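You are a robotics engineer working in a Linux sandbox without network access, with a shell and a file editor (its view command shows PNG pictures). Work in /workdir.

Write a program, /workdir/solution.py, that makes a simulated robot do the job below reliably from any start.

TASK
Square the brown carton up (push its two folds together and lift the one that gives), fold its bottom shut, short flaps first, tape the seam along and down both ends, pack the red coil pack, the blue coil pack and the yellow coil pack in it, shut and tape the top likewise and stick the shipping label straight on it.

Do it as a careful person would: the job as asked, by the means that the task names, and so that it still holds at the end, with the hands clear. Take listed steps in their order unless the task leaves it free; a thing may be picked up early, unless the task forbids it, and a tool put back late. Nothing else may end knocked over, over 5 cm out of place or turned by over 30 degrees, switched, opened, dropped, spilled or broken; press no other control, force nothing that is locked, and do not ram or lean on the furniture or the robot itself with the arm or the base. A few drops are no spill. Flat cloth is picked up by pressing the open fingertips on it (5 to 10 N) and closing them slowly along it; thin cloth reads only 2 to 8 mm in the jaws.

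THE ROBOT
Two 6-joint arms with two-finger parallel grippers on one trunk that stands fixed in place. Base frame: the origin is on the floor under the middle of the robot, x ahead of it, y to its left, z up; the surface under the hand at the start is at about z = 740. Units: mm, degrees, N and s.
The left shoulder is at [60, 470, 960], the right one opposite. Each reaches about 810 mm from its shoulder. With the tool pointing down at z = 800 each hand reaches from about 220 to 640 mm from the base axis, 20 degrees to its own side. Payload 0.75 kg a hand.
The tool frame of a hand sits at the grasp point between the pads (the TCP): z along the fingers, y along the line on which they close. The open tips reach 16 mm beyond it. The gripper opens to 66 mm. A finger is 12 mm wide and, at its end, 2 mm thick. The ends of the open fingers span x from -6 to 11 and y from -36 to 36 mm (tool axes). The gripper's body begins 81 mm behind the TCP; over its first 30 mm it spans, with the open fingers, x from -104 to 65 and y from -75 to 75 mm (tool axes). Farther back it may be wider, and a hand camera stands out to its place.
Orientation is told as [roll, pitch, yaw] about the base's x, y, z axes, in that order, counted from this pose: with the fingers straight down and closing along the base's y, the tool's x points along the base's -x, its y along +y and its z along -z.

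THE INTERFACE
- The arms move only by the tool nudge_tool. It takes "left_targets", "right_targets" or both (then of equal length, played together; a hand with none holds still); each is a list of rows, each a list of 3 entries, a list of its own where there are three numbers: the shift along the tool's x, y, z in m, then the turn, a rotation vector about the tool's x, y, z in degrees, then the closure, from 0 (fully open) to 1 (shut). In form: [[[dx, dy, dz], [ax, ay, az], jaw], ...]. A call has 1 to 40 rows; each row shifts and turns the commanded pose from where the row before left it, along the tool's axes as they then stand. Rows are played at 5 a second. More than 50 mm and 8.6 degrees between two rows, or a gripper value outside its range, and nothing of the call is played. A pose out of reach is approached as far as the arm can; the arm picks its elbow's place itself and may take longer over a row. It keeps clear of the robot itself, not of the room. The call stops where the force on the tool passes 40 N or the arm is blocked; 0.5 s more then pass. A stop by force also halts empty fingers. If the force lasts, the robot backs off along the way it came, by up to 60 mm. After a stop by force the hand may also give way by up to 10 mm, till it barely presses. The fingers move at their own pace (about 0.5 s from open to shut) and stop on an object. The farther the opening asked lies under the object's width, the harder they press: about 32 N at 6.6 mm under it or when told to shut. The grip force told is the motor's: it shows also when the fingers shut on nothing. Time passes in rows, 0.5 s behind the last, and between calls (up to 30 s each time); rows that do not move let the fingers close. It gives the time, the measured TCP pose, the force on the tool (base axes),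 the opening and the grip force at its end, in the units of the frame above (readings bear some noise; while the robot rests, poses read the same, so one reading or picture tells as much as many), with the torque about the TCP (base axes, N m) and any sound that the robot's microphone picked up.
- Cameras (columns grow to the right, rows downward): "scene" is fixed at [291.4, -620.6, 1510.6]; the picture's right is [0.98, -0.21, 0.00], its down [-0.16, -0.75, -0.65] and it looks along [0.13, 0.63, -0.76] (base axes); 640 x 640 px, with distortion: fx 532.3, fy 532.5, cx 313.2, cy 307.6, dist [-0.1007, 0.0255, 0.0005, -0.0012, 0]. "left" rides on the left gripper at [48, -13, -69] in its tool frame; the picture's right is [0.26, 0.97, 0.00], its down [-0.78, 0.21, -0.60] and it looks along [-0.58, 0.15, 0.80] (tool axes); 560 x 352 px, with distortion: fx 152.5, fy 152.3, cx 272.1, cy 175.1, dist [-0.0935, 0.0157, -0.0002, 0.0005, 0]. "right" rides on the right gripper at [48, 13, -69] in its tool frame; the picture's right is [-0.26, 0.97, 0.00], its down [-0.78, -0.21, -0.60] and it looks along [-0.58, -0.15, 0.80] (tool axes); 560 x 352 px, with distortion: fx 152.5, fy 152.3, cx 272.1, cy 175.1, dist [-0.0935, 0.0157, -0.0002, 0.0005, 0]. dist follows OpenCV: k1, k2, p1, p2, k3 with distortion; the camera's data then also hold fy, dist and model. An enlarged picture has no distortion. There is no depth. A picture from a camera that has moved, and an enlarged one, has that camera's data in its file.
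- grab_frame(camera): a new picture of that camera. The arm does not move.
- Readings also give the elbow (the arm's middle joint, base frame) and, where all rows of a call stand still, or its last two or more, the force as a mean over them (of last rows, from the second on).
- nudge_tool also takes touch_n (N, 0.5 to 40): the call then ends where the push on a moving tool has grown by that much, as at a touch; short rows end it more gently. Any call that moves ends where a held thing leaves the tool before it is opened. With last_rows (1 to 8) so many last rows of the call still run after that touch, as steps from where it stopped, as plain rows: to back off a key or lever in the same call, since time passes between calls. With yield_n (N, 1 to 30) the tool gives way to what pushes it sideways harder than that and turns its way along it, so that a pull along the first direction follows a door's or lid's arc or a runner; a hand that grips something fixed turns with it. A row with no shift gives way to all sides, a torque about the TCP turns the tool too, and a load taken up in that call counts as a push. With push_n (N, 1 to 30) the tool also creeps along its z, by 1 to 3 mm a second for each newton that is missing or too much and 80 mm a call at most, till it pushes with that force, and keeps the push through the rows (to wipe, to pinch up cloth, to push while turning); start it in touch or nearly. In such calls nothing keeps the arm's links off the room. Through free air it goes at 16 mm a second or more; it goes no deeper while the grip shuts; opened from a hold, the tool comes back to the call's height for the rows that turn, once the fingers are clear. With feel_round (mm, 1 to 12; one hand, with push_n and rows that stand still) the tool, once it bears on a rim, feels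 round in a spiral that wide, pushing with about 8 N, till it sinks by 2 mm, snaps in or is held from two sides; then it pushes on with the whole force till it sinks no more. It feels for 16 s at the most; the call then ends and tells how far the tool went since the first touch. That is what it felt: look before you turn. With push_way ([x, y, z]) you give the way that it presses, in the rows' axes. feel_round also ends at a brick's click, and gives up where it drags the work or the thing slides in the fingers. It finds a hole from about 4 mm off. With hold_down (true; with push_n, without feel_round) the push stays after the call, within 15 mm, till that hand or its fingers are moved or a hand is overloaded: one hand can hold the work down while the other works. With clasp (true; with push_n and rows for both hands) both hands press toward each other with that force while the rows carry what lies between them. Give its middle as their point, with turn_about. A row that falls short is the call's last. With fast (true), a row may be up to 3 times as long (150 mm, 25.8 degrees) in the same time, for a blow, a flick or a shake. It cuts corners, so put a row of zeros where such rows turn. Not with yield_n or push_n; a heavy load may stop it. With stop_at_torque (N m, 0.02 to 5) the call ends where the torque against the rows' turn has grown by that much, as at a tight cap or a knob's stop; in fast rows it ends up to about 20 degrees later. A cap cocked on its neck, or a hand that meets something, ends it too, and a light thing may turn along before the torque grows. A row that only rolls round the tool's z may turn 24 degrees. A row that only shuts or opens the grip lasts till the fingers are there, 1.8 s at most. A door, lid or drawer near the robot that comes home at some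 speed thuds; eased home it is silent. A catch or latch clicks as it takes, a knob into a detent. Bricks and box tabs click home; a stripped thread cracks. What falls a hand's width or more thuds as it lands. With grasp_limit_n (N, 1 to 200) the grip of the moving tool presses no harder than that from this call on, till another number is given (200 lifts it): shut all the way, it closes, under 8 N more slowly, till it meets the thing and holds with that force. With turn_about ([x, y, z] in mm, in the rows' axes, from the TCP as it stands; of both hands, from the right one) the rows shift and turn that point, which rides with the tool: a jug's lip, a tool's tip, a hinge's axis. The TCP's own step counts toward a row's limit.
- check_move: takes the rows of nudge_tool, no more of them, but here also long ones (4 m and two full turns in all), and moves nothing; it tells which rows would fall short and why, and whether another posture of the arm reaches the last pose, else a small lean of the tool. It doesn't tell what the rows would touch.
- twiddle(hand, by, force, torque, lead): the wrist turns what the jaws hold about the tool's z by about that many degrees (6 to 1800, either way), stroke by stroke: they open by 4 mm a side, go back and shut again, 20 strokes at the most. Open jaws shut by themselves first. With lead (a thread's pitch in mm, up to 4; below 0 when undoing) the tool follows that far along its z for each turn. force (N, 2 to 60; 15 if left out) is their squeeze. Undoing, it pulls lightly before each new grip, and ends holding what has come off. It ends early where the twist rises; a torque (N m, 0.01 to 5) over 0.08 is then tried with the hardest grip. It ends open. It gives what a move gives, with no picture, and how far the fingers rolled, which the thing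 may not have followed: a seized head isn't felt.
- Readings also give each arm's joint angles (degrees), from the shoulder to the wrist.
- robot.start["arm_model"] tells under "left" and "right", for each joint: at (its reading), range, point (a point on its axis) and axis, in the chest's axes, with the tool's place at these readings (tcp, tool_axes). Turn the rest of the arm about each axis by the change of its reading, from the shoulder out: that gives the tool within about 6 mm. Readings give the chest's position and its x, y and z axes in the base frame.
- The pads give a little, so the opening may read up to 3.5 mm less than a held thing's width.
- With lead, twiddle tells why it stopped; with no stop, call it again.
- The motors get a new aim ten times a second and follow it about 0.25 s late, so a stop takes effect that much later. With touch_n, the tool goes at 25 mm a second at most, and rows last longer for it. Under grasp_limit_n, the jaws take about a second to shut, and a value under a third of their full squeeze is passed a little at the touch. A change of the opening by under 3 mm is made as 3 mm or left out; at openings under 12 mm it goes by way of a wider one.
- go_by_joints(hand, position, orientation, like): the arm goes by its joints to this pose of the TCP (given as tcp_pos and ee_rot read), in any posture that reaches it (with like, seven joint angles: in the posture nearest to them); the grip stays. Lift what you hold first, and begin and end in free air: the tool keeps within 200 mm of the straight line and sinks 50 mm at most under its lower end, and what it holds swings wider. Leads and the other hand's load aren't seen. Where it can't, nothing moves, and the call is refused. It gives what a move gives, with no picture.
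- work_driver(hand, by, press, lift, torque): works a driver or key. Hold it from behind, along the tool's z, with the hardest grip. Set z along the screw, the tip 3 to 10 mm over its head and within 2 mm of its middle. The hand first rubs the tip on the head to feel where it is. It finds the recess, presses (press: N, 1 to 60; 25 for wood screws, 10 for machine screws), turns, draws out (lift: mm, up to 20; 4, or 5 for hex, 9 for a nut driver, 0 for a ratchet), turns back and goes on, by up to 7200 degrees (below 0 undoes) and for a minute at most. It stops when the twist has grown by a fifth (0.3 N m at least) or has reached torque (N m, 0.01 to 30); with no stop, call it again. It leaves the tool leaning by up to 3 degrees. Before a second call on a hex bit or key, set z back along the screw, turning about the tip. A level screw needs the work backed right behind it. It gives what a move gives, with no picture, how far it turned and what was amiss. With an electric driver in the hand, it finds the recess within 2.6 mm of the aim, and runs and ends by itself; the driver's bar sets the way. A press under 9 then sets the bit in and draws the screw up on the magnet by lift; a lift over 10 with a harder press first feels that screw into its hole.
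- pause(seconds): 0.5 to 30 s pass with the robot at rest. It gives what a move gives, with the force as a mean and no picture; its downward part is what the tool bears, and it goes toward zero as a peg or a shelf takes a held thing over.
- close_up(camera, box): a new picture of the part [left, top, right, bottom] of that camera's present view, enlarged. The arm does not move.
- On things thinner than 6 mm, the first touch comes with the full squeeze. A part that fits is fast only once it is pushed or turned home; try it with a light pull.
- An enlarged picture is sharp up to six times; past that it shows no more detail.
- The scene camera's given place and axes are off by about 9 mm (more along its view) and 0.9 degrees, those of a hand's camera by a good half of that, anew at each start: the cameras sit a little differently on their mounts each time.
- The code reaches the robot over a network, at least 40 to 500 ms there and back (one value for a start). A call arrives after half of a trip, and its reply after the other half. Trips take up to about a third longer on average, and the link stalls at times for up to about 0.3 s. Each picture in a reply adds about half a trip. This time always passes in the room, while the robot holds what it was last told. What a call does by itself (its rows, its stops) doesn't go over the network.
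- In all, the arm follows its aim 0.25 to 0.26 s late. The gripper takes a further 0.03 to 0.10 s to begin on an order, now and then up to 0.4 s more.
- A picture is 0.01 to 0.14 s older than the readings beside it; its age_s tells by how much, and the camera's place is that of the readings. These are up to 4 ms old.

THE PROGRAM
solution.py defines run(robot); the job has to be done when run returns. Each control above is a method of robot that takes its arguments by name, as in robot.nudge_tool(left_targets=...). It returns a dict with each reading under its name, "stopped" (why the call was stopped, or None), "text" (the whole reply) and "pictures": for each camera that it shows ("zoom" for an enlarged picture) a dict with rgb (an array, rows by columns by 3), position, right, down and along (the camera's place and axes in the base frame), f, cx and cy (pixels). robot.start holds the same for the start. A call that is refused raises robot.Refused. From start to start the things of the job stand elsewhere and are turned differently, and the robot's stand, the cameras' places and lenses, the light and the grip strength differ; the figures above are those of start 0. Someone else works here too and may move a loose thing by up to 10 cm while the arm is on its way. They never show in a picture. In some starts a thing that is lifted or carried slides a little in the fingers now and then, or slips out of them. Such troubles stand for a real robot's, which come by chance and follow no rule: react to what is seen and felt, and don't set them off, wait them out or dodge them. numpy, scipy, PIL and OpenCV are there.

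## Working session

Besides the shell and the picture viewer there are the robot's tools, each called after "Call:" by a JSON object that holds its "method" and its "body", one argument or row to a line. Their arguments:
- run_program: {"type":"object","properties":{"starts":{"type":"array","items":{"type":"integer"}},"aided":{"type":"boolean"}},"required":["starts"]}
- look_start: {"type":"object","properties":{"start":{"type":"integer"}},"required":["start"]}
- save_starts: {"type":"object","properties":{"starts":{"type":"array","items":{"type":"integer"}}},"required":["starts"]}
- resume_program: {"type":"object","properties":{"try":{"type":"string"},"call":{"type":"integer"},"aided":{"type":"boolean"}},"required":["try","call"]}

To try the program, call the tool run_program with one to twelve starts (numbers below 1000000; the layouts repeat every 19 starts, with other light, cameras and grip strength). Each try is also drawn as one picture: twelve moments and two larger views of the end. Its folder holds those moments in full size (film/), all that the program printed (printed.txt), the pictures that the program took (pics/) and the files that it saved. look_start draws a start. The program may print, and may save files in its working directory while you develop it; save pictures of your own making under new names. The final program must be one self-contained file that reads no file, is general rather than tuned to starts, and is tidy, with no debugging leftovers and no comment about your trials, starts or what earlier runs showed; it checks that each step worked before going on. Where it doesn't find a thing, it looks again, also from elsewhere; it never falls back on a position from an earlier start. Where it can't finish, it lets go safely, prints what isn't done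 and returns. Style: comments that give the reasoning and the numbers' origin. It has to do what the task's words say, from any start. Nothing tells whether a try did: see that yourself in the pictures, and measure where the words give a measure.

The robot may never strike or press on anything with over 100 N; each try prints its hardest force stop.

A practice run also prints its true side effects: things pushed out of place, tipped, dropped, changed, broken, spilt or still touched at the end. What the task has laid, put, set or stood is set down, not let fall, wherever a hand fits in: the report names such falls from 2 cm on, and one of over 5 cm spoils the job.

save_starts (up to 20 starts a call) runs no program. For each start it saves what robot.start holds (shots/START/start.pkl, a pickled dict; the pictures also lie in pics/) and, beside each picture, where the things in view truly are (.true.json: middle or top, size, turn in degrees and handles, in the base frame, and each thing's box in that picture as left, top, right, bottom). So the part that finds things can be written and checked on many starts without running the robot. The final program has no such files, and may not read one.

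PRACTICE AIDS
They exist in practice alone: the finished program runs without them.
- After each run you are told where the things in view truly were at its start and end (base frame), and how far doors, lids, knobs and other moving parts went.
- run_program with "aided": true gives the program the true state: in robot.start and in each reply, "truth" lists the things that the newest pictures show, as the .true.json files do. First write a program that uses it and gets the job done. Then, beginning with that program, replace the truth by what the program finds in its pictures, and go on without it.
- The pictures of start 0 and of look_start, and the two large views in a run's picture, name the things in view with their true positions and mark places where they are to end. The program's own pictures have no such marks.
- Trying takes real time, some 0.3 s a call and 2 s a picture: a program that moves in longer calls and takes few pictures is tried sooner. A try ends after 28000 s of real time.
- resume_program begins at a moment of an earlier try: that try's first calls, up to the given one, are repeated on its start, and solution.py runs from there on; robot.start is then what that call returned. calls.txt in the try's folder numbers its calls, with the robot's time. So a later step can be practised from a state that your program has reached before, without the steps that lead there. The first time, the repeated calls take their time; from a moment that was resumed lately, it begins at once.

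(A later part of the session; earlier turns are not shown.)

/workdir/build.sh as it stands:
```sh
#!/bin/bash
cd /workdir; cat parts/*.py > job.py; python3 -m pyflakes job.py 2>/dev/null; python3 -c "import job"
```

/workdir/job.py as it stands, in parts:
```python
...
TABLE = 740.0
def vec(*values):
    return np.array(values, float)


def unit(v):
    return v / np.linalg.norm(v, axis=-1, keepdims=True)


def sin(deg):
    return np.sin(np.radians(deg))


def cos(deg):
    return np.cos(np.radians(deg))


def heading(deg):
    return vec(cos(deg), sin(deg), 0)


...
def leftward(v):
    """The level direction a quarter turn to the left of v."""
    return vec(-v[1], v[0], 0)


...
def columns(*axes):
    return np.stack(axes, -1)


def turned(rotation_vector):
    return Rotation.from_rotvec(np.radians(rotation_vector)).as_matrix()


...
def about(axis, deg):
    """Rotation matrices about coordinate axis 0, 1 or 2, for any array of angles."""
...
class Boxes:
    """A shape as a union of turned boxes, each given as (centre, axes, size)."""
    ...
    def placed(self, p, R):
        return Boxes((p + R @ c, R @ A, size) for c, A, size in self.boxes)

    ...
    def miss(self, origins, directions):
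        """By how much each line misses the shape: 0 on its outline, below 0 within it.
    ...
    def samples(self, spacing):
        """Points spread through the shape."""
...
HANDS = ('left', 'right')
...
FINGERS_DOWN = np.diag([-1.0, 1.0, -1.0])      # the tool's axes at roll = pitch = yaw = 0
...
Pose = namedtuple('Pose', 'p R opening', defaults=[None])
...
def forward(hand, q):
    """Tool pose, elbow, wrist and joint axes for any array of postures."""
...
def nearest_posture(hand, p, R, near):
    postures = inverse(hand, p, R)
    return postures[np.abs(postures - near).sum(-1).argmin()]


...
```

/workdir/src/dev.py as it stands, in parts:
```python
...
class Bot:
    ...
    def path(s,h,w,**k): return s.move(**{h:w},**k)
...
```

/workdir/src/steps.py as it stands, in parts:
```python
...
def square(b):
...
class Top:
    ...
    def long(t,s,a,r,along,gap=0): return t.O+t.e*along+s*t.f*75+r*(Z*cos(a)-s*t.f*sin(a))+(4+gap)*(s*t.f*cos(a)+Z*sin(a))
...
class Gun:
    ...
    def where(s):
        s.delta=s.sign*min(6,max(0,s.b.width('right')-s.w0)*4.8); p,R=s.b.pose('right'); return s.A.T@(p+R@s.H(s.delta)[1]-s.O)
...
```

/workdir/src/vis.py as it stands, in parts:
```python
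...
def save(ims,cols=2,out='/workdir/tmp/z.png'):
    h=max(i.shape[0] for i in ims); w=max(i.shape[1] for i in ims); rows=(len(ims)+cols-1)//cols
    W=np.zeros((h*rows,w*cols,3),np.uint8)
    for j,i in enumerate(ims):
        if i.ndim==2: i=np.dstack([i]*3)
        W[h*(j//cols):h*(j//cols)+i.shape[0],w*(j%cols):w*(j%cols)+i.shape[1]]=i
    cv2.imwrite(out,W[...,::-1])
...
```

```bash
cd /workdir && python3 - <<'E'
import sys,pickle; sys.path.insert(0,'src')
from vis import *
D=pickle.load(open('runs/007_start5/cal.pkl','rb')); print(D['data'][0].keys(), [ (k,np.shape(v)) for k,v in D['data'][0]['pic'].items()])
import glob
fs=sorted(glob.glob('runs/054_start5/pics/*right.png')); print(fs); print(sorted(glob.glob('runs/057_start5/pics/*'))[-8:])
ims=[cv2.imread(f)[...,::-1] for f in fs[-2:]]+[cv2.imread(f)[...,::-1] for f in sorted(glob.glob('runs/062_start5/pics/*left.png'))[1:3]]
save(ims,2)
E
```

```text
dict_keys(['h', 'r', 'cmd', 'pic']) [('position', (3,)), ('right', (3,)), ('down', (3,)), ('along', (3,)), ('f', ()), ('cx', ()), ('cy', ()), ('fy', ()), ('dist', (5,)), ('model', ()), ('age_s', ()), ('rgb', (352, 560, 3))]
['runs/054_start5/pics/131_right.png', 'runs/054_start5/pics/142_right.png']
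['runs/057_start5/pics/223_right.json', 'runs/057_start5/pics/223_right.png', 'runs/057_start5/pics/225_left.json', 'runs/057_start5/pics/225_left.png', 'runs/057_start5/pics/235_scene.json', 'runs/057_start5/pics/235_scene.png', 'runs/057_start5/pics/237_zoom.json', 'runs/057_start5/pics/237_zoom.png']
```

View /workdir/tmp/z.png

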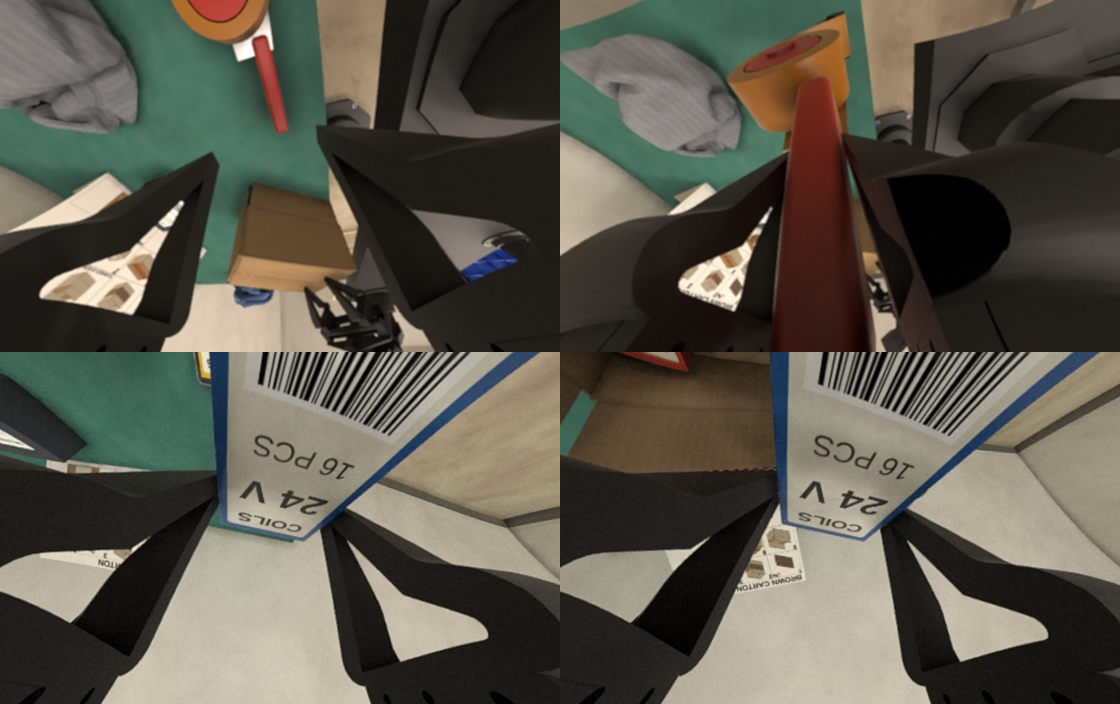

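```bash
cd /workdir/parts && cat > 30_shapes.py <<'E'
# -------------------------------------------------------------------------------- the things

# The carton's measures: hinge to hinge 220 x 150, board 4 thick and outside the hinges. The long
# flaps hinge 50.5 from the middle, the short ones a board's thickness nearer; all are 76 long.
LENGTH, WIDTH, BOARD, FLAP = 220.0, 150.0, 4.0, 76.0
LONG_HINGE, SHORT_HINGE = 50.5, 46.5
END = LENGTH / 2 + BOARD                       # from the middle to an end wall's outer face
TOP = LONG_HINGE + BOARD / 2                   # ... and to the outer face of shut flaps
# Heights of the middle: lying on a long wall, standing on open flaps, standing on shut ones.
LYING, ON_FLAPS, UPRIGHT = TABLE + WIDTH / 2 + BOARD, TABLE + LONG_HINGE + FLAP, TABLE + TOP
SPREAD, SHUT = (0, 0, 0, 0), (90, 90, 90, 90)


@dataclass
class Carton:
    """The carton: `along` points from its left end to its right one, `across` away from the robot.

    `flaps` are the angles, inward from their walls' planes, of the left, right, near and far flap on
    top; `other_flaps` those underneath. A lying carton is the standing one tipped toward the robot.
    `wall` is the angle between the lower long wall and the end walls: 2 when flat, 90 when square.
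    """
    x: float
    y: float
    yaw: float
    lying: bool = True
    wall: float = 90
    flaps: tuple = SPREAD
    other_flaps: tuple = SPREAD

    @property
    def centre(self):
        if self.lying:
            return vec(self.x, self.y, TABLE + BOARD + WIDTH / 2 * sin(self.wall))
        return vec(self.x, self.y, UPRIGHT if self.other_flaps == SHUT else ON_FLAPS)

    @property
    def along(self):
        return heading(self.yaw)

    @property
    def across(self):
        return heading(self.yaw + 90)

    def point(self, along, across, up):
        return self.centre + self.along * along + self.across * across + Z * up

    def moved(self, x, y, yaw):
        return replace(self, x=x, y=y, yaw=yaw)

    def shape(self):
        slant = heading(self.wall)
        walls = ((-X * LENGTH / 2, slant, leftward(slant), WIDTH, SHORT_HINGE),
                 (X * LENGTH / 2, slant, -leftward(slant), WIDTH, SHORT_HINGE),
                 (-slant * WIDTH / 2, X, -Y, LENGTH, LONG_HINGE),
                 (slant * WIDTH / 2, X, Y, LENGTH, LONG_HINGE))
        boxes = []
        for (inner, run, out, length, hinge), upper, lower in zip(walls, self.flaps, self.other_flaps):
            middle = inner + out * BOARD / 2
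            boxes.append((middle, columns(run, out, Z), (length + BOARD * sin(self.wall), BOARD, 2 * hinge)))
            for end, angle in ((Z, upper), (-Z, lower)):
                way, face = end * cos(angle) - out * sin(angle), out * cos(angle) + end * sin(angle)
                boxes.append((middle + end * hinge + way * FLAP / 2, columns(run, face, way), (length - 4, BOARD, FLAP)))
        return Boxes(boxes).placed(self.centre, about(2, self.yaw) @ about(0, 90 * self.lying))


def block(x, y, z, size):
    return Boxes([(vec(x, y, z), np.eye(3), size)])


def disc(x, y, z, radius, thickness):
    """Eight boxes turned about z make a 16-sided disc."""
    size = (2 * radius * 0.99, 2 * radius * 0.197, thickness)
    return Boxes((vec(x, y, z), about(2, 22.5 * i), size) for i in range(8))


@dataclass
class Thing:
    """A rigid thing that stands on the table; `z` is the height of its own origin."""
    form: Boxes
    z: float
    x: float = 0
    y: float = 0
    yaw: float = 0

    @property
    def centre(self):
        return vec(self.x, self.y, self.z)

    @property
    def axes(self):
        return about(2, self.yaw)

    def moved(self, x, y, yaw):
        return replace(self, x=x, y=y, yaw=yaw)

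    def shape(self):
        return self.form.placed(self.centre, self.axes)


# The tape gun in its own axes: x from the handle to the nose, y toward the blade, z along the roll's axis.
GUN_HANDLE = block(-88, -18, 0, (130, 22, 36))
GUN_HUB = disc(34, 11, 26, 38, 2)
GUN_ROLL = disc(34, 11, 1, 55, 50)
ROLLER, ROLLER_RADIUS = vec(137.6, -46, 0), 14
GUN_BODY = GUN_HANDLE + GUN_ROLL + block(115, -30, 0, (75, 62, 56)) + block(20, -15, -27, (130, 70, 4))
GUN = Thing(GUN_HANDLE + GUN_HUB, TABLE + 29)

# Packs, tray, label and feeder have their x along a pack's or the label's length.
PACK_SIZE = (104, 54, 44)
PACK = Thing(block(0, 0, 0, PACK_SIZE), TABLE + 26)
TRAY = Thing(block(0, 0, 0, (150, 270, 14)), TABLE + 7)
LABEL_LENGTH, LABEL_WIDTH = 114, 76
LABEL = Thing(block(0, 0, 0, (LABEL_LENGTH, LABEL_WIDTH, 0.6)), TABLE + 75)
FEEDER = block(32, 0, -38, (122, 120, 74))     # in the label's axes: the label overhangs it by 30
PLATFORM = block(-110, 0, 417, (600, 1600, 832))


E
cat > 40_seeing.py <<'E'
# ------------------------------------------------------------------------------------ seeing

# Colours as ranges of ln(red / green) and ln(blue / green), which light and shade leave alone.
# A camera's cast is taken out by bringing the table to TABLE_HUE.
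TABLE_HUE = vec(-0.49, -0.12)
HUES = {'table': ((-0.80, -0.27), (-0.30, 0.06)), 'card': ((0.07, 0.38), (-0.62, -0.20)),
        'red': ((0.58, 3.0), (-0.55, 0.35)), 'blue': ((-1.6, -0.12), (0.16, 1.5)),
        'yellow': ((-0.05, 0.30), (-3.0, -0.66)), 'orange': ((0.27, 0.75), (-3.0, -0.56)),
        'grey': ((-0.14, 0.14), (-0.17, 0.14))}
DARK = 24                                      # of 255: darker pixels have no colour to speak of

# What is wrong with the robot's own figures: six joint zeros for each arm, then shift and turn of each
# camera. The spreads follow the robot's description; the wrists carry most of its 2 to 6 degrees.
JOINT_ERRORS = {'left': slice(0, 6), 'right': slice(6, 12)}
CAMERA_ERRORS = {'left': slice(12, 18), 'right': slice(18, 24), 'scene': slice(24, 30)}
ERROR_SPREAD = vec(*[0.5, 0.5, 0.5, 3, 3, 3] * 2, *[6, 6, 6, 0.6, 0.6, 0.6] * 2, 12, 12, 12, 0.9, 0.9, 0.9)


def hues_of(rgb):
    logs = np.log(cv2.GaussianBlur(rgb.astype(np.float32), (0, 0), 0.8) + 3)
    return logs[..., [0, 2]] - logs[..., 1:2]


def colour_cast(rgb):
    """How far this camera shows the green table from TABLE_HUE."""
    hues = hues_of(rgb)
    green = (hues[..., 0] < -0.25) & (np.abs(hues[..., 1] + 0.14) < 0.24) & (rgb[..., 1] > 45)
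    return np.median(hues[green], 0) - TABLE_HUE if green.sum() > 500 else np.zeros(2)


def camera_pose(picture):
    u, _, vt = np.linalg.svd(columns(*(vec(*picture[k]) for k in ('right', 'down', 'along'))))
    return Pose(vec(*picture['position']), u @ vt)


class View:
    """A picture and the camera that took it. `mount` is the camera's pose on the tool, whose arm's
    joints read `posture`; the scene camera has no posture and is mounted in the room."""

    def __init__(self, camera, picture, mount, posture, cast):
        self.camera, self.mount, self.posture = camera, mount, posture
        self.rgb = picture['rgb']
        self.hues = hues_of(self.rgb) - cast
        self.light = cv2.GaussianBlur(self.rgb.max(2), (0, 0), 0.8)
        self.lens = vec([picture['f'], 0, picture['cx']], [0, picture.get('fy', picture['f']), picture['cy']], [0, 0, 1])
        self.distortion = vec(*picture.get('dist', [0] * 5))
        self.tool = self.origin = self.axes = None

    def place(self, errors):
        self.tool = Pose(np.zeros(3), np.eye(3))
        if self.posture is not None:
            self.tool = Pose(*forward(self.camera, self.posture + errors[JOINT_ERRORS[self.camera]])[:2])
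        error = errors[CAMERA_ERRORS[self.camera]]
        self.origin = self.tool.p + self.tool.R @ (self.mount.p + error[:3])
        self.axes = self.tool.R @ turned(error[3:]) @ self.mount.R
        return self

    def mask(self, *colours):
        found = np.zeros(self.light.shape, bool)
        for colour in colours:
            low, high = np.transpose(HUES[colour])
            found |= ((self.hues > low) & (self.hues < high)).all(2)
        return found & (self.light > DARK)

    def pixels(self, points):
        """Where points show; those behind the camera or far off its axis land outside the picture."""
        local = (points - self.origin) @ self.axes
        xy = local[..., :2] / np.maximum(local[..., 2:], 1e-3)
        r2 = (xy * xy).sum(-1, keepdims=True)
        k1, k2 = self.distortion[:2]
        return np.where(r2 < 9, xy * (1 + r2 * (k1 + r2 * k2)) * self.lens.diagonal()[:2] + self.lens[:2, 2], -9)

    def read(self, image, points):
        """The values of `image` where the points show, 0 outside the picture."""
        u, v = np.moveaxis(np.rint(self.pixels(points)).astype(int), -1, 0)
        return np.pad(image, 1)[np.clip(v + 1, 0, image.shape[0] + 1), np.clip(u + 1, 0, image.shape[1] + 1)]

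    def sights(self, pixels):
        """Lines of sight through pixels, in the camera's axes."""
        xy = cv2.undistortPointsIter(pixels.reshape(-1, 1, 2), self.lens, self.distortion, None, None,
                                     (cv2.TERM_CRITERIA_COUNT, 30, 0)) if pixels.size else pixels
        return unit(np.concatenate([xy.reshape(pixels.shape), np.ones(pixels.shape[:-1] + (1,))], -1))

    def outline(self, inside, outside, near, margin):
        """The border between two masks, within `margin` of the shape `near`."""
        inside = cv2.morphologyEx(inside.astype(np.uint8), cv2.MORPH_OPEN, np.ones((3, 3)))
        contours = cv2.findContours(inside, cv2.RETR_LIST, cv2.CHAIN_APPROX_NONE)[0]
        points = np.concatenate([np.zeros((0, 2), int), *(c[:, 0] for c in contours)])
        smooth = cv2.GaussianBlur(inside.astype(np.float32), (0, 0), 1.8)
        outward = unit(1e-9 - columns(*(g[points[:, 1], points[:, 0]] for g in np.gradient(smooth)[::-1])))
        steps = np.arange(-2.5, 4.01, 0.5)
        probes = np.moveaxis(points[:, None] + outward[:, None] * steps[:, None], -1, 0)[::-1]
        keep = (ndimage.map_coordinates(inside, probes[..., 1], order=0) > 0) \
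            & (ndimage.map_coordinates(outside.astype(np.uint8), probes[..., -1], order=0) > 0)
        points, outward, probes = points[keep].astype(float), outward[keep], probes[:, keep]
        # Summing the inner colour's share across the border places it to a fraction of a pixel.
        colours = columns(*(ndimage.map_coordinates(self.rgb[..., c].astype(float), probes, order=1) for c in range(3)))
        contrast = colours[:, :1] - colours[:, -1:]
        share = np.clip(((colours - colours[:, -1:]) * contrast).sum(2) / ((contrast ** 2).sum(2) + 1), 0, 1)
        points += outward * (steps[0] - 0.25 + 0.5 * share.sum(1, keepdims=True))
        sights = self.sights(np.stack([points, points + outward]))
        close = np.flatnonzero(np.abs(near.miss(self.origin, sights[0] @ self.axes.T)) < margin)
        pixel = np.linalg.norm(near.centres.mean(0) - self.origin) / self.lens[0, 0]
        return Outline(self, sights[:, close[::len(close) // 250 + 1]], math.hypot(pixel, 2))


# `sights` holds a line through each border point and one a pixel farther out; `noise` is in mm.
Outline = namedtuple('Outline', 'view sights noise')
Fit = namedtuple('Fit', 'values doubt support')


def misses(shape, outlines, which=0):
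    origins = np.concatenate([np.broadcast_to(o.view.origin, o.sights[0].shape) for o in outlines])
    return shape.miss(origins, np.concatenate([o.sights[which] @ o.view.axes.T for o in outlines]))


def fit_outlines(shapes_for, guess, spread, groups, reach):
    """The values for which the shapes' outlines lie on the ones seen.

    shapes_for(values) gives one shape for each group of outlines. Border points count only within a
    band that narrows from `reach` to 3 mm, and only if their outer side faces away from the shape.
    Returns the values, their standard deviations and the number of border points that agree.
    """
    def residuals(values, which=0):
        return np.concatenate([misses(s, g, which) for s, g in zip(shapes_for(values), groups)])

    guess, spread = vec(*guess), vec(*spread)
    noise = np.concatenate([np.full(o.sights.shape[1], o.noise) for group in groups for o in group])
    values = guess.copy()
    for band in np.r_[reach, np.geomspace(reach, 3, 9), 3]:
        r = residuals(values)
        weights = (residuals(values, 1) > r + 0.05) * np.clip(1 - (r / band) ** 2, 0, 1) / np.hypot(noise, band / 2)
        slopes = columns(*((residuals(values + step) - r) / 0.05 * weights for step in np.eye(len(values)) * 0.05))
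        normal = slopes.T @ slopes + np.diag(spread ** -2)
        values = values - np.linalg.solve(normal, slopes.T @ (r * weights) + (values - guess) / spread ** 2)
    residuals(values)
    return Fit(values, np.sqrt(np.linalg.inv(normal).diagonal()), int((weights > 0).sum()))


def search(thing, views, scores, span, turn):
    """Move the thing, by up to `span` mm and `turn` degrees, to where it covers the best of the
    views' score pictures. Returns it and the mean score, summed over the views."""
    points = thing.moved(0, 0, 0).shape().samples(20)
    points = points[::len(points) // 90 + 1]
    size = np.linalg.norm(points[:, :2], axis=1).max()
    step = min(max(span / 8, 4), size / 4)
    while True:
        shifts = np.arange(-span, span + 1, step)
        places = np.array(list(itertools.product(thing.x + shifts, thing.y + shifts, [0])))
        best = []
        for yaw in thing.yaw + np.linspace(-turn, turn, 2 * math.ceil(math.radians(turn) * size / step / 1.5) + 1):
            trial = places[:, None] + points @ about(2, yaw).T
            total = sum(view.read(score, trial).mean(1) for view, score in zip(views, scores))
            best.append((total.max(), *places[total.argmax(), :2], yaw))
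        value, *pose = max(best)
        thing = thing.moved(*pose)
        if step <= 4:
            return thing, value
        span, turn, step = 1.5 * step, min(turn, math.degrees(1.5 * step / size)), max(step / 3, 4)


def calibrate(views, carton):
    """The robot's errors and the flat carton's place that make all views of it agree."""
    def shapes_for(values):
        for view in views:
            view.place(values[3:])
        return [carton.moved(*values[:3]).shape()]

    outlines = [v.outline(v.mask('card'), v.mask('table'), carton.shape(), 60) for v in views]
    fit = fit_outlines(shapes_for, [carton.x, carton.y, carton.yaw, *ERROR_SPREAD * 0], [50, 50, 10, *ERROR_SPREAD],
                       [outlines], 45)
    carton = carton.moved(*fit.values[:3])
    agreement = [np.sum(np.abs(misses(carton.shape(), [o])) < 2) for o in outlines]
    return fit.values[3:], carton, agreement


E
cd /workdir && ./build.sh && cat > tmp/show.py <<'E'
import sys; sys.path.insert(0,'/workdir')
from job import *
np.set_printoptions(precision=1,suppress=True,linewidth=200)
def save(ims,cols=2,out='/workdir/tmp/z.png',w=None):
    if w: ims=[cv2.resize(i,(w,i.shape[0]*w//i.shape[1]),interpolation=cv2.INTER_AREA) for i in ims]
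    h=max(i.shape[0] for i in ims); w=max(i.shape[1] for i in ims); rows=(len(ims)+cols-1)//cols
    W=np.zeros((h*rows,w*cols,3),np.uint8)
    for j,i in enumerate(ims): W[h*(j//cols):h*(j//cols)+i.shape[0],w*(j%cols):w*(j%cols)+i.shape[1]]=i
    cv2.imwrite(out,W[...,::-1])
def draw(v,shape=None,outl=(),k=1,col=(255,0,255),im=None):
    if im is None: im=cv2.resize(v.rgb,None,fx=k,fy=k,interpolation=cv2.INTER_CUBIC)
    if shape is not None:
      for c,A,h in zip(shape.centres,shape.axes,shape.halves):
        for i in range(3):
            if h[i]<3: continue
            for a,b in itertools.product((-1,1),(-1,1)):
                j,l=(i+1)%3,(i+2)%3; m=c+A[:,j]*h[j]*a+A[:,l]*h[l]*b
                uv=v.pixels(np.linspace(m-A[:,i]*h[i],m+A[:,i]*h[i],12)); uv=uv[(uv!=-9).all(1)]
                if len(uv)>1: cv2.polylines(im,[(((uv+.5)*k-.5)*16).astype(np.int32)],False,col,1,cv2.LINE_AA,4)
    for o in outl:
        for u in v.pixels(v.origin+o.sights[0]@v.axes.T*300): cv2.circle(im,tuple(int(a) for a in (u+.5)*k),1,(0,255,255),-1)
    return im
PAL={'table':(0,140,60),'card':(190,140,80),'red':(255,0,0),'blue':(0,0,255),'yellow':(255,255,0),'orange':(255,120,0),'grey':(200,200,200)}
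def classes(v):
    im=np.zeros_like(v.rgb)
    for c,col in PAL.items(): im[v.mask(c)]=col
    return im
E
cat > tmp/t6.py <<'E'
from show import *
import pickle,time
def from_rpy(r): return Rotation.from_euler('xyz',r,degrees=True).as_matrix()@FINGERS_DOWN
def load(start):
    D=pickle.load(open(f'/workdir/runs/007_start{start}/cal.pkl','rb')); S=pickle.load(open(f'/workdir/shots/{start}/start.pkl','rb'))
    cast={c:colour_cast(p['rgb']) for c,p in S['pictures'].items()}; V={h:[] for h in HANDS}
    for d in D['data']:
        if 'jaw' in d: continue
        h=d['h']; p,R=vec(*S[h+'_tcp_pos']),from_rpy(S[h+'_ee_rot']); c=camera_pose(S['pictures'][h]); m=Pose(R.T@(c.p-p),R.T@c.R)
        c=camera_pose(d['pic']); R=c.R@m.R.T; q=nearest_posture(h,c.p-R@m.p,R,np.delete(d['r'][h+'_joint angles'],2))
        V[h].append(View(h,d['pic'],m,q,cast[h]).place(ERROR_SPREAD*0))
    return V,View('scene',D['scene'],camera_pose(D['scene']),None,cast['scene']).place(ERROR_SPREAD*0),D['T'],cast
if __name__=='__main__':
  for start in (5,15):
    V,sc,T,cast=load(start); t=T['brown carton']; print(cast,t['centre'],t['yaw']); rng=np.random.default_rng(0)
    for n in (45,6,6,6,4):
        views=[V[h][i] for h in HANDS for i in rng.permutation(45)[:n]]+[sc]
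        for v in views: v.place(ERROR_SPREAD*0)
        t0=time.time(); c,val=search(Carton(400,-180,-90,wall=2),views[-5:],[v.mask('card')*1.-2*v.mask('table') for v in views[-5:]],200,45); t1=time.time()
        e,c2,ag=calibrate(views,c); O=c2.centre-75*c2.along
        if n==45: e0=e
        err=[np.array([np.linalg.norm(forward(h,v.posture+e[JOINT_ERRORS[h]]).p-forward(h,v.posture+e0[JOINT_ERRORS[h]]).p) for v in V[h]]).mean() for h in HANDS]
        print(n,vec(c.x,c.y,c.yaw),round(val,1),O,round(c2.yaw,1),'t',round(t1-t0,1),round(time.time()-t1,1),'err',vec(*err),min(ag),'\n   ',e)
  save([classes(v) for v in views[:3]]+[draw(v,c2.shape(),[v.outline(v.mask('card'),v.mask('table'),c2.shape(),60)]) for v in views[:3]],3,w=450)
E
cd tmp && python3 t6.py
```

```text
{'scene': array([ 0.1, -0.1]), 'right': array([ 0.1, -0. ]), 'left': array([ 0., -0.])} [412.0, -144.0, 742.0] -83.0
45 [ 403.7 -238.7  -83.4] 2.9 [ 414.8 -142.7  746.6] -82.8 t 0.1 11.3 err [0. 0.] 93 
    [  0.4   0.2  -0.5  -1.5   0.4   1.7  -0.7  -0.5   0.5   1.9  -1.   -5.5 -11.3   3.1   5.7  -0.   -0.4   0.6  -8.3   1.6   6.9  -0.3  -0.4  -0.1  -4.6   1.7   1.3  -0.1  -0.1   0.7]
6 [ 420.7 -230.7  -83.4] 3.9 [ 413.1 -142.9  746.6] -82.6 t 0.1 1.4 err [2.6 0.9] 99 
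    [ 0.4 -0.1 -0.2 -1.3 -0.1  1.3 -0.7 -0.2  0.1  1.9 -0.7 -5.5 -8.8  4.7  6.9 -0.2 -0.1  0.  -6.   2.   6.6 -0.1 -0.6 -0.2  1.4 -6.1  2.1  0.1  0.1  0.9]
6 [ 432.7 -230.7  -83.4] 3.6 [ 414.4 -141.8  746.6] -82.8 t 0.1 1.4 err [0.7 1.4] 100 
    [  0.3   0.1  -0.3  -1.5   0.4   1.2  -0.5  -0.4   0.2   1.9  -0.9  -5.2 -10.9   3.5   5.    0.1  -0.3  -0.   -9.3   2.8   7.1  -0.1  -0.2  -0.2  -4.    1.6   1.5  -0.1  -0.1   0.7]
6 [ 412.  -243.   -84.6] 3.1 [ 414.  -141.7  746.6] -82.5 t 0.1 1.4 err [0.8 1.7] 100 
    [ 0.3  0.3 -0.5 -1.5  0.5  1.2 -0.4 -0.4  0.3  1.8 -0.9 -5.4 -9.4  3.6  4.7  0.1 -0.7  0.1 -9.2  1.8  6.7 -0.3 -0.3 -0.3 -1.   0.3  2.3 -0.1 -0.1  0.9]
4 [ 412.  -239.   -82.8] 4.1 [ 412.  -139.4  746.6] -82.5 t 0.1 0.9 err [1.4 4.1] 100 
    [  0.5  -0.   -0.1  -1.5   0.3   1.5  -0.2   0.1  -0.    1.9  -0.9  -5.1 -12.5   4.    3.1   0.1  -0.3  -0.   -8.3   1.5   4.7  -0.3  -0.4  -0.2  -1.9   0.8   2.1  -0.   -0.1   0.9]
{'scene': array([-0. ,  0.1]), 'right': array([0. , 0.1]), 'left': array([-0. ,  0.1])} [369.0, -75.0, 742.0] -90.0
45 [ 349.7 -155.7  -90. ] 3.7 [372.2 -75.2 746.6] -89.9 t 0.1 9.9 err [0. 0.] 0 
    [ -0.5  -0.2  -0.    1.3  -0.5  -3.8   0.1  -0.   -0.3  -0.3  -0.5  -1.2  -6.8   4.5   3.2   0.2  -0.2   0.6   4.9  -1.   -3.5  -0.7   0.2   0.  -11.4  24.9  -3.5  -0.4   0.1   0.5]
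6 [ 353.7 -155.7  -90. ] 3.7 [370.2 -74.6 746.6] -89.7 t 0.1 1.4 err [1.1 1.7] 140 
    [ -0.5  -0.2   0.1   1.4  -0.4  -4.1   0.3  -0.   -0.3  -0.2  -0.4  -1.   -6.2   4.1   2.8   0.2  -0.3   0.3   4.3  -0.6  -3.6  -0.5   0.2  -0.  -13.   24.8  -5.1  -0.5   0.2   0.6]
6 [ 353.7 -159.7  -90. ] 4.1 [372.9 -74.2 746.6] -89.8 t 0.1 1.4 err [1.5 0.3] 132 
    [ -0.7   0.1  -0.4   1.3  -0.2  -4.1   0.   -0.   -0.3  -0.3  -0.5  -1.2  -6.2   4.9   2.3   0.2  -0.2   0.4   3.8  -1.6  -4.4  -0.9   0.5  -0.  -11.4  25.6  -3.9  -0.5   0.1   0.6]
6 [ 358.  -155.7  -90. ] 3.2 [374.  -74.8 746.6] -89.9 t 0.1 1.3 err [1.4 1.7] 0 
    [ -0.6  -0.1  -0.1   1.2  -0.5  -4.3  -0.1   0.2  -0.6  -0.2  -0.4  -1.3  -5.5   4.4   3.1   0.2  -0.4   0.2   5.3   0.2  -2.4  -0.5   0.1  -0.  -10.2  25.2  -3.7  -0.4   0.    0.5]
4 [ 353.7 -159.7  -91.2] 3.5 [371.7 -75.4 746.6] -89.9 t 0.1 1.0 err [1.1 1.2] 126 
    [ -0.5  -0.   -0.2   1.1  -0.4  -4.1  -0.1  -0.1  -0.1  -0.2  -0.4  -1.1  -6.3   4.6   2.5   0.4  -0.2   0.3   3.6   1.7  -3.1  -0.4   0.5  -0.1 -11.3  24.8  -3.4  -0.4   0.1   0.5]
```

View /workdir/tmp/z.png

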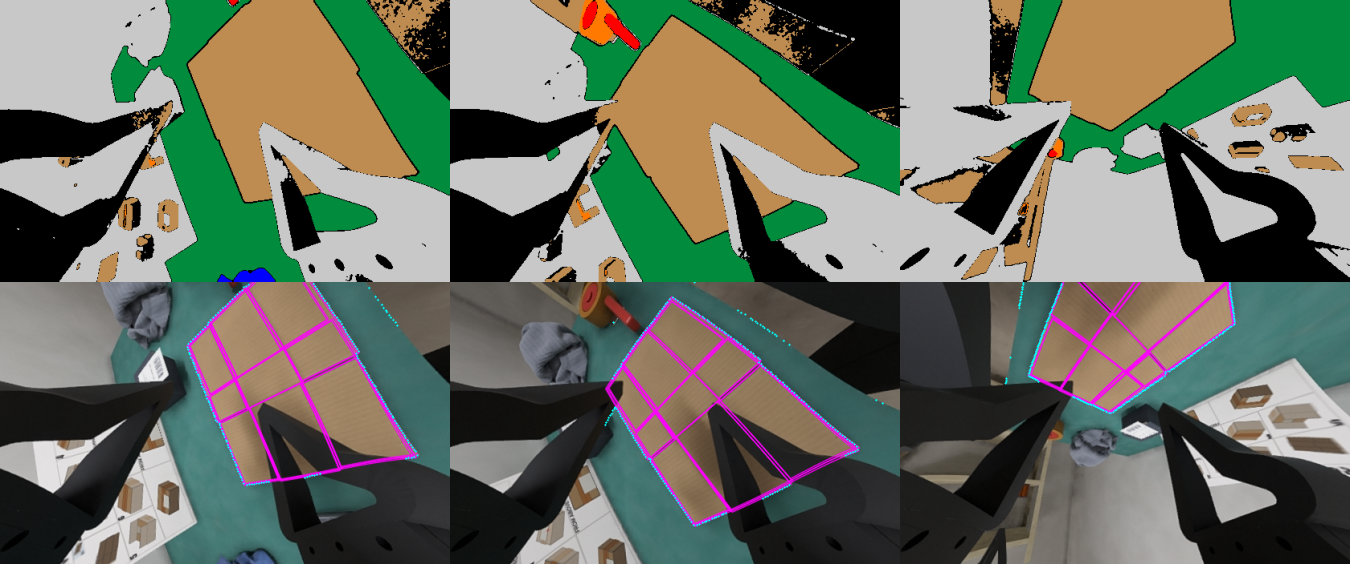

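```bash
cd /workdir/tmp && cat > t7.py <<'E'
from t6 import *
for start in (5,15):
    V,sc,T,cast=load(start); views=V['left'][::2]+V['right'][::2]; t=T['brown carton']; c=Carton(*(vec(*t['centre'])+75*heading(t['yaw']))[:2],t['yaw'],wall=2)
    e,c,ag=calibrate(views,c); sh=c.shape(); P=[];M=[];D=[]
    for v in views:
        o=v.outline(v.mask('card'),v.mask('table'),sh,5); d=o.sights[0]@v.axes.T; p=v.origin+d*((746-v.origin[2])/d[:,2:]); m=misses(sh,[o])
        P.append(np.c_[(p-c.centre)@c.along,(p-c.centre)@c.across]); M.append(m); D.append(np.c_[d@c.along,d@c.across])
    P,M,D=map(np.concatenate,(P,M,D))
    for nm,k,ax,sg in (('near L',(P[:,1]<-112)&(P[:,0]>-170)&(P[:,0]<-45),1,-1),('near R',(P[:,1]<-112)&(P[:,0]>45)&(P[:,0]<170),1,-1),('far L',(P[:,1]>112)&(P[:,0]>-170)&(P[:,0]<-45),1,1),('far R',(P[:,1]>112)&(P[:,0]>45)&(P[:,0]<170),1,1),('A',(P[:,0]<-175)&(abs(P[:,1])<110),0,-1),('C',(P[:,0]>175)&(abs(P[:,1])<110),0,1)):
        f=D[:,ax]*sg>0; print(nm,'edge facing away',np.median(M[k&f]).round(2),(k&f).sum(),'facing camera',np.median(M[k&~f]).round(2),(k&~f).sum())
    print(c.centre-75*c.along,e[:12])
E
python3 t7.py
```

```text
near L edge facing away 0.29 723 facing camera 0.06 87
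near R edge facing away 0.16 558 facing camera 0.1 141
far L edge facing away 0.29 971 facing camera nan 0
far R edge facing away 0.24 874 facing camera nan 0
A edge facing away -0.34 1001 facing camera -1.33 605
C edge facing away -0.4 1400 facing camera -0.69 262
[ 415.1 -143.   746.6] [ 0.4  0.2 -0.5 -1.5  0.4  1.4 -0.7 -0.5  0.5  1.9 -1.  -5.5]
near L edge facing away 0.09 707 facing camera nan 0
near R edge facing away 0.23 664 facing camera nan 0
far L edge facing away 0.08 811 facing camera -1.5 33
far R edge facing away 0.31 750 facing camera -0.28 28
A edge facing away -0.24 1103 facing camera -0.68 750
C edge facing away -0.31 1129 facing camera -1.08 477
[372.3 -75.5 746.6] [-0.5 -0.1 -0.1  1.3 -0.4 -4.1  0.  -0.  -0.3 -0.2 -0.4 -1.2]
numpy/_core/fromnumeric.py:3860: RuntimeWarning: Mean of empty slice.
  return _methods._mean(a, axis=axis, dtype=dtype,
numpy/_core/_methods.py:144: RuntimeWarning: invalid value encountered in scalar divide
  ret = ret.dtype.type(ret / rcount)
```

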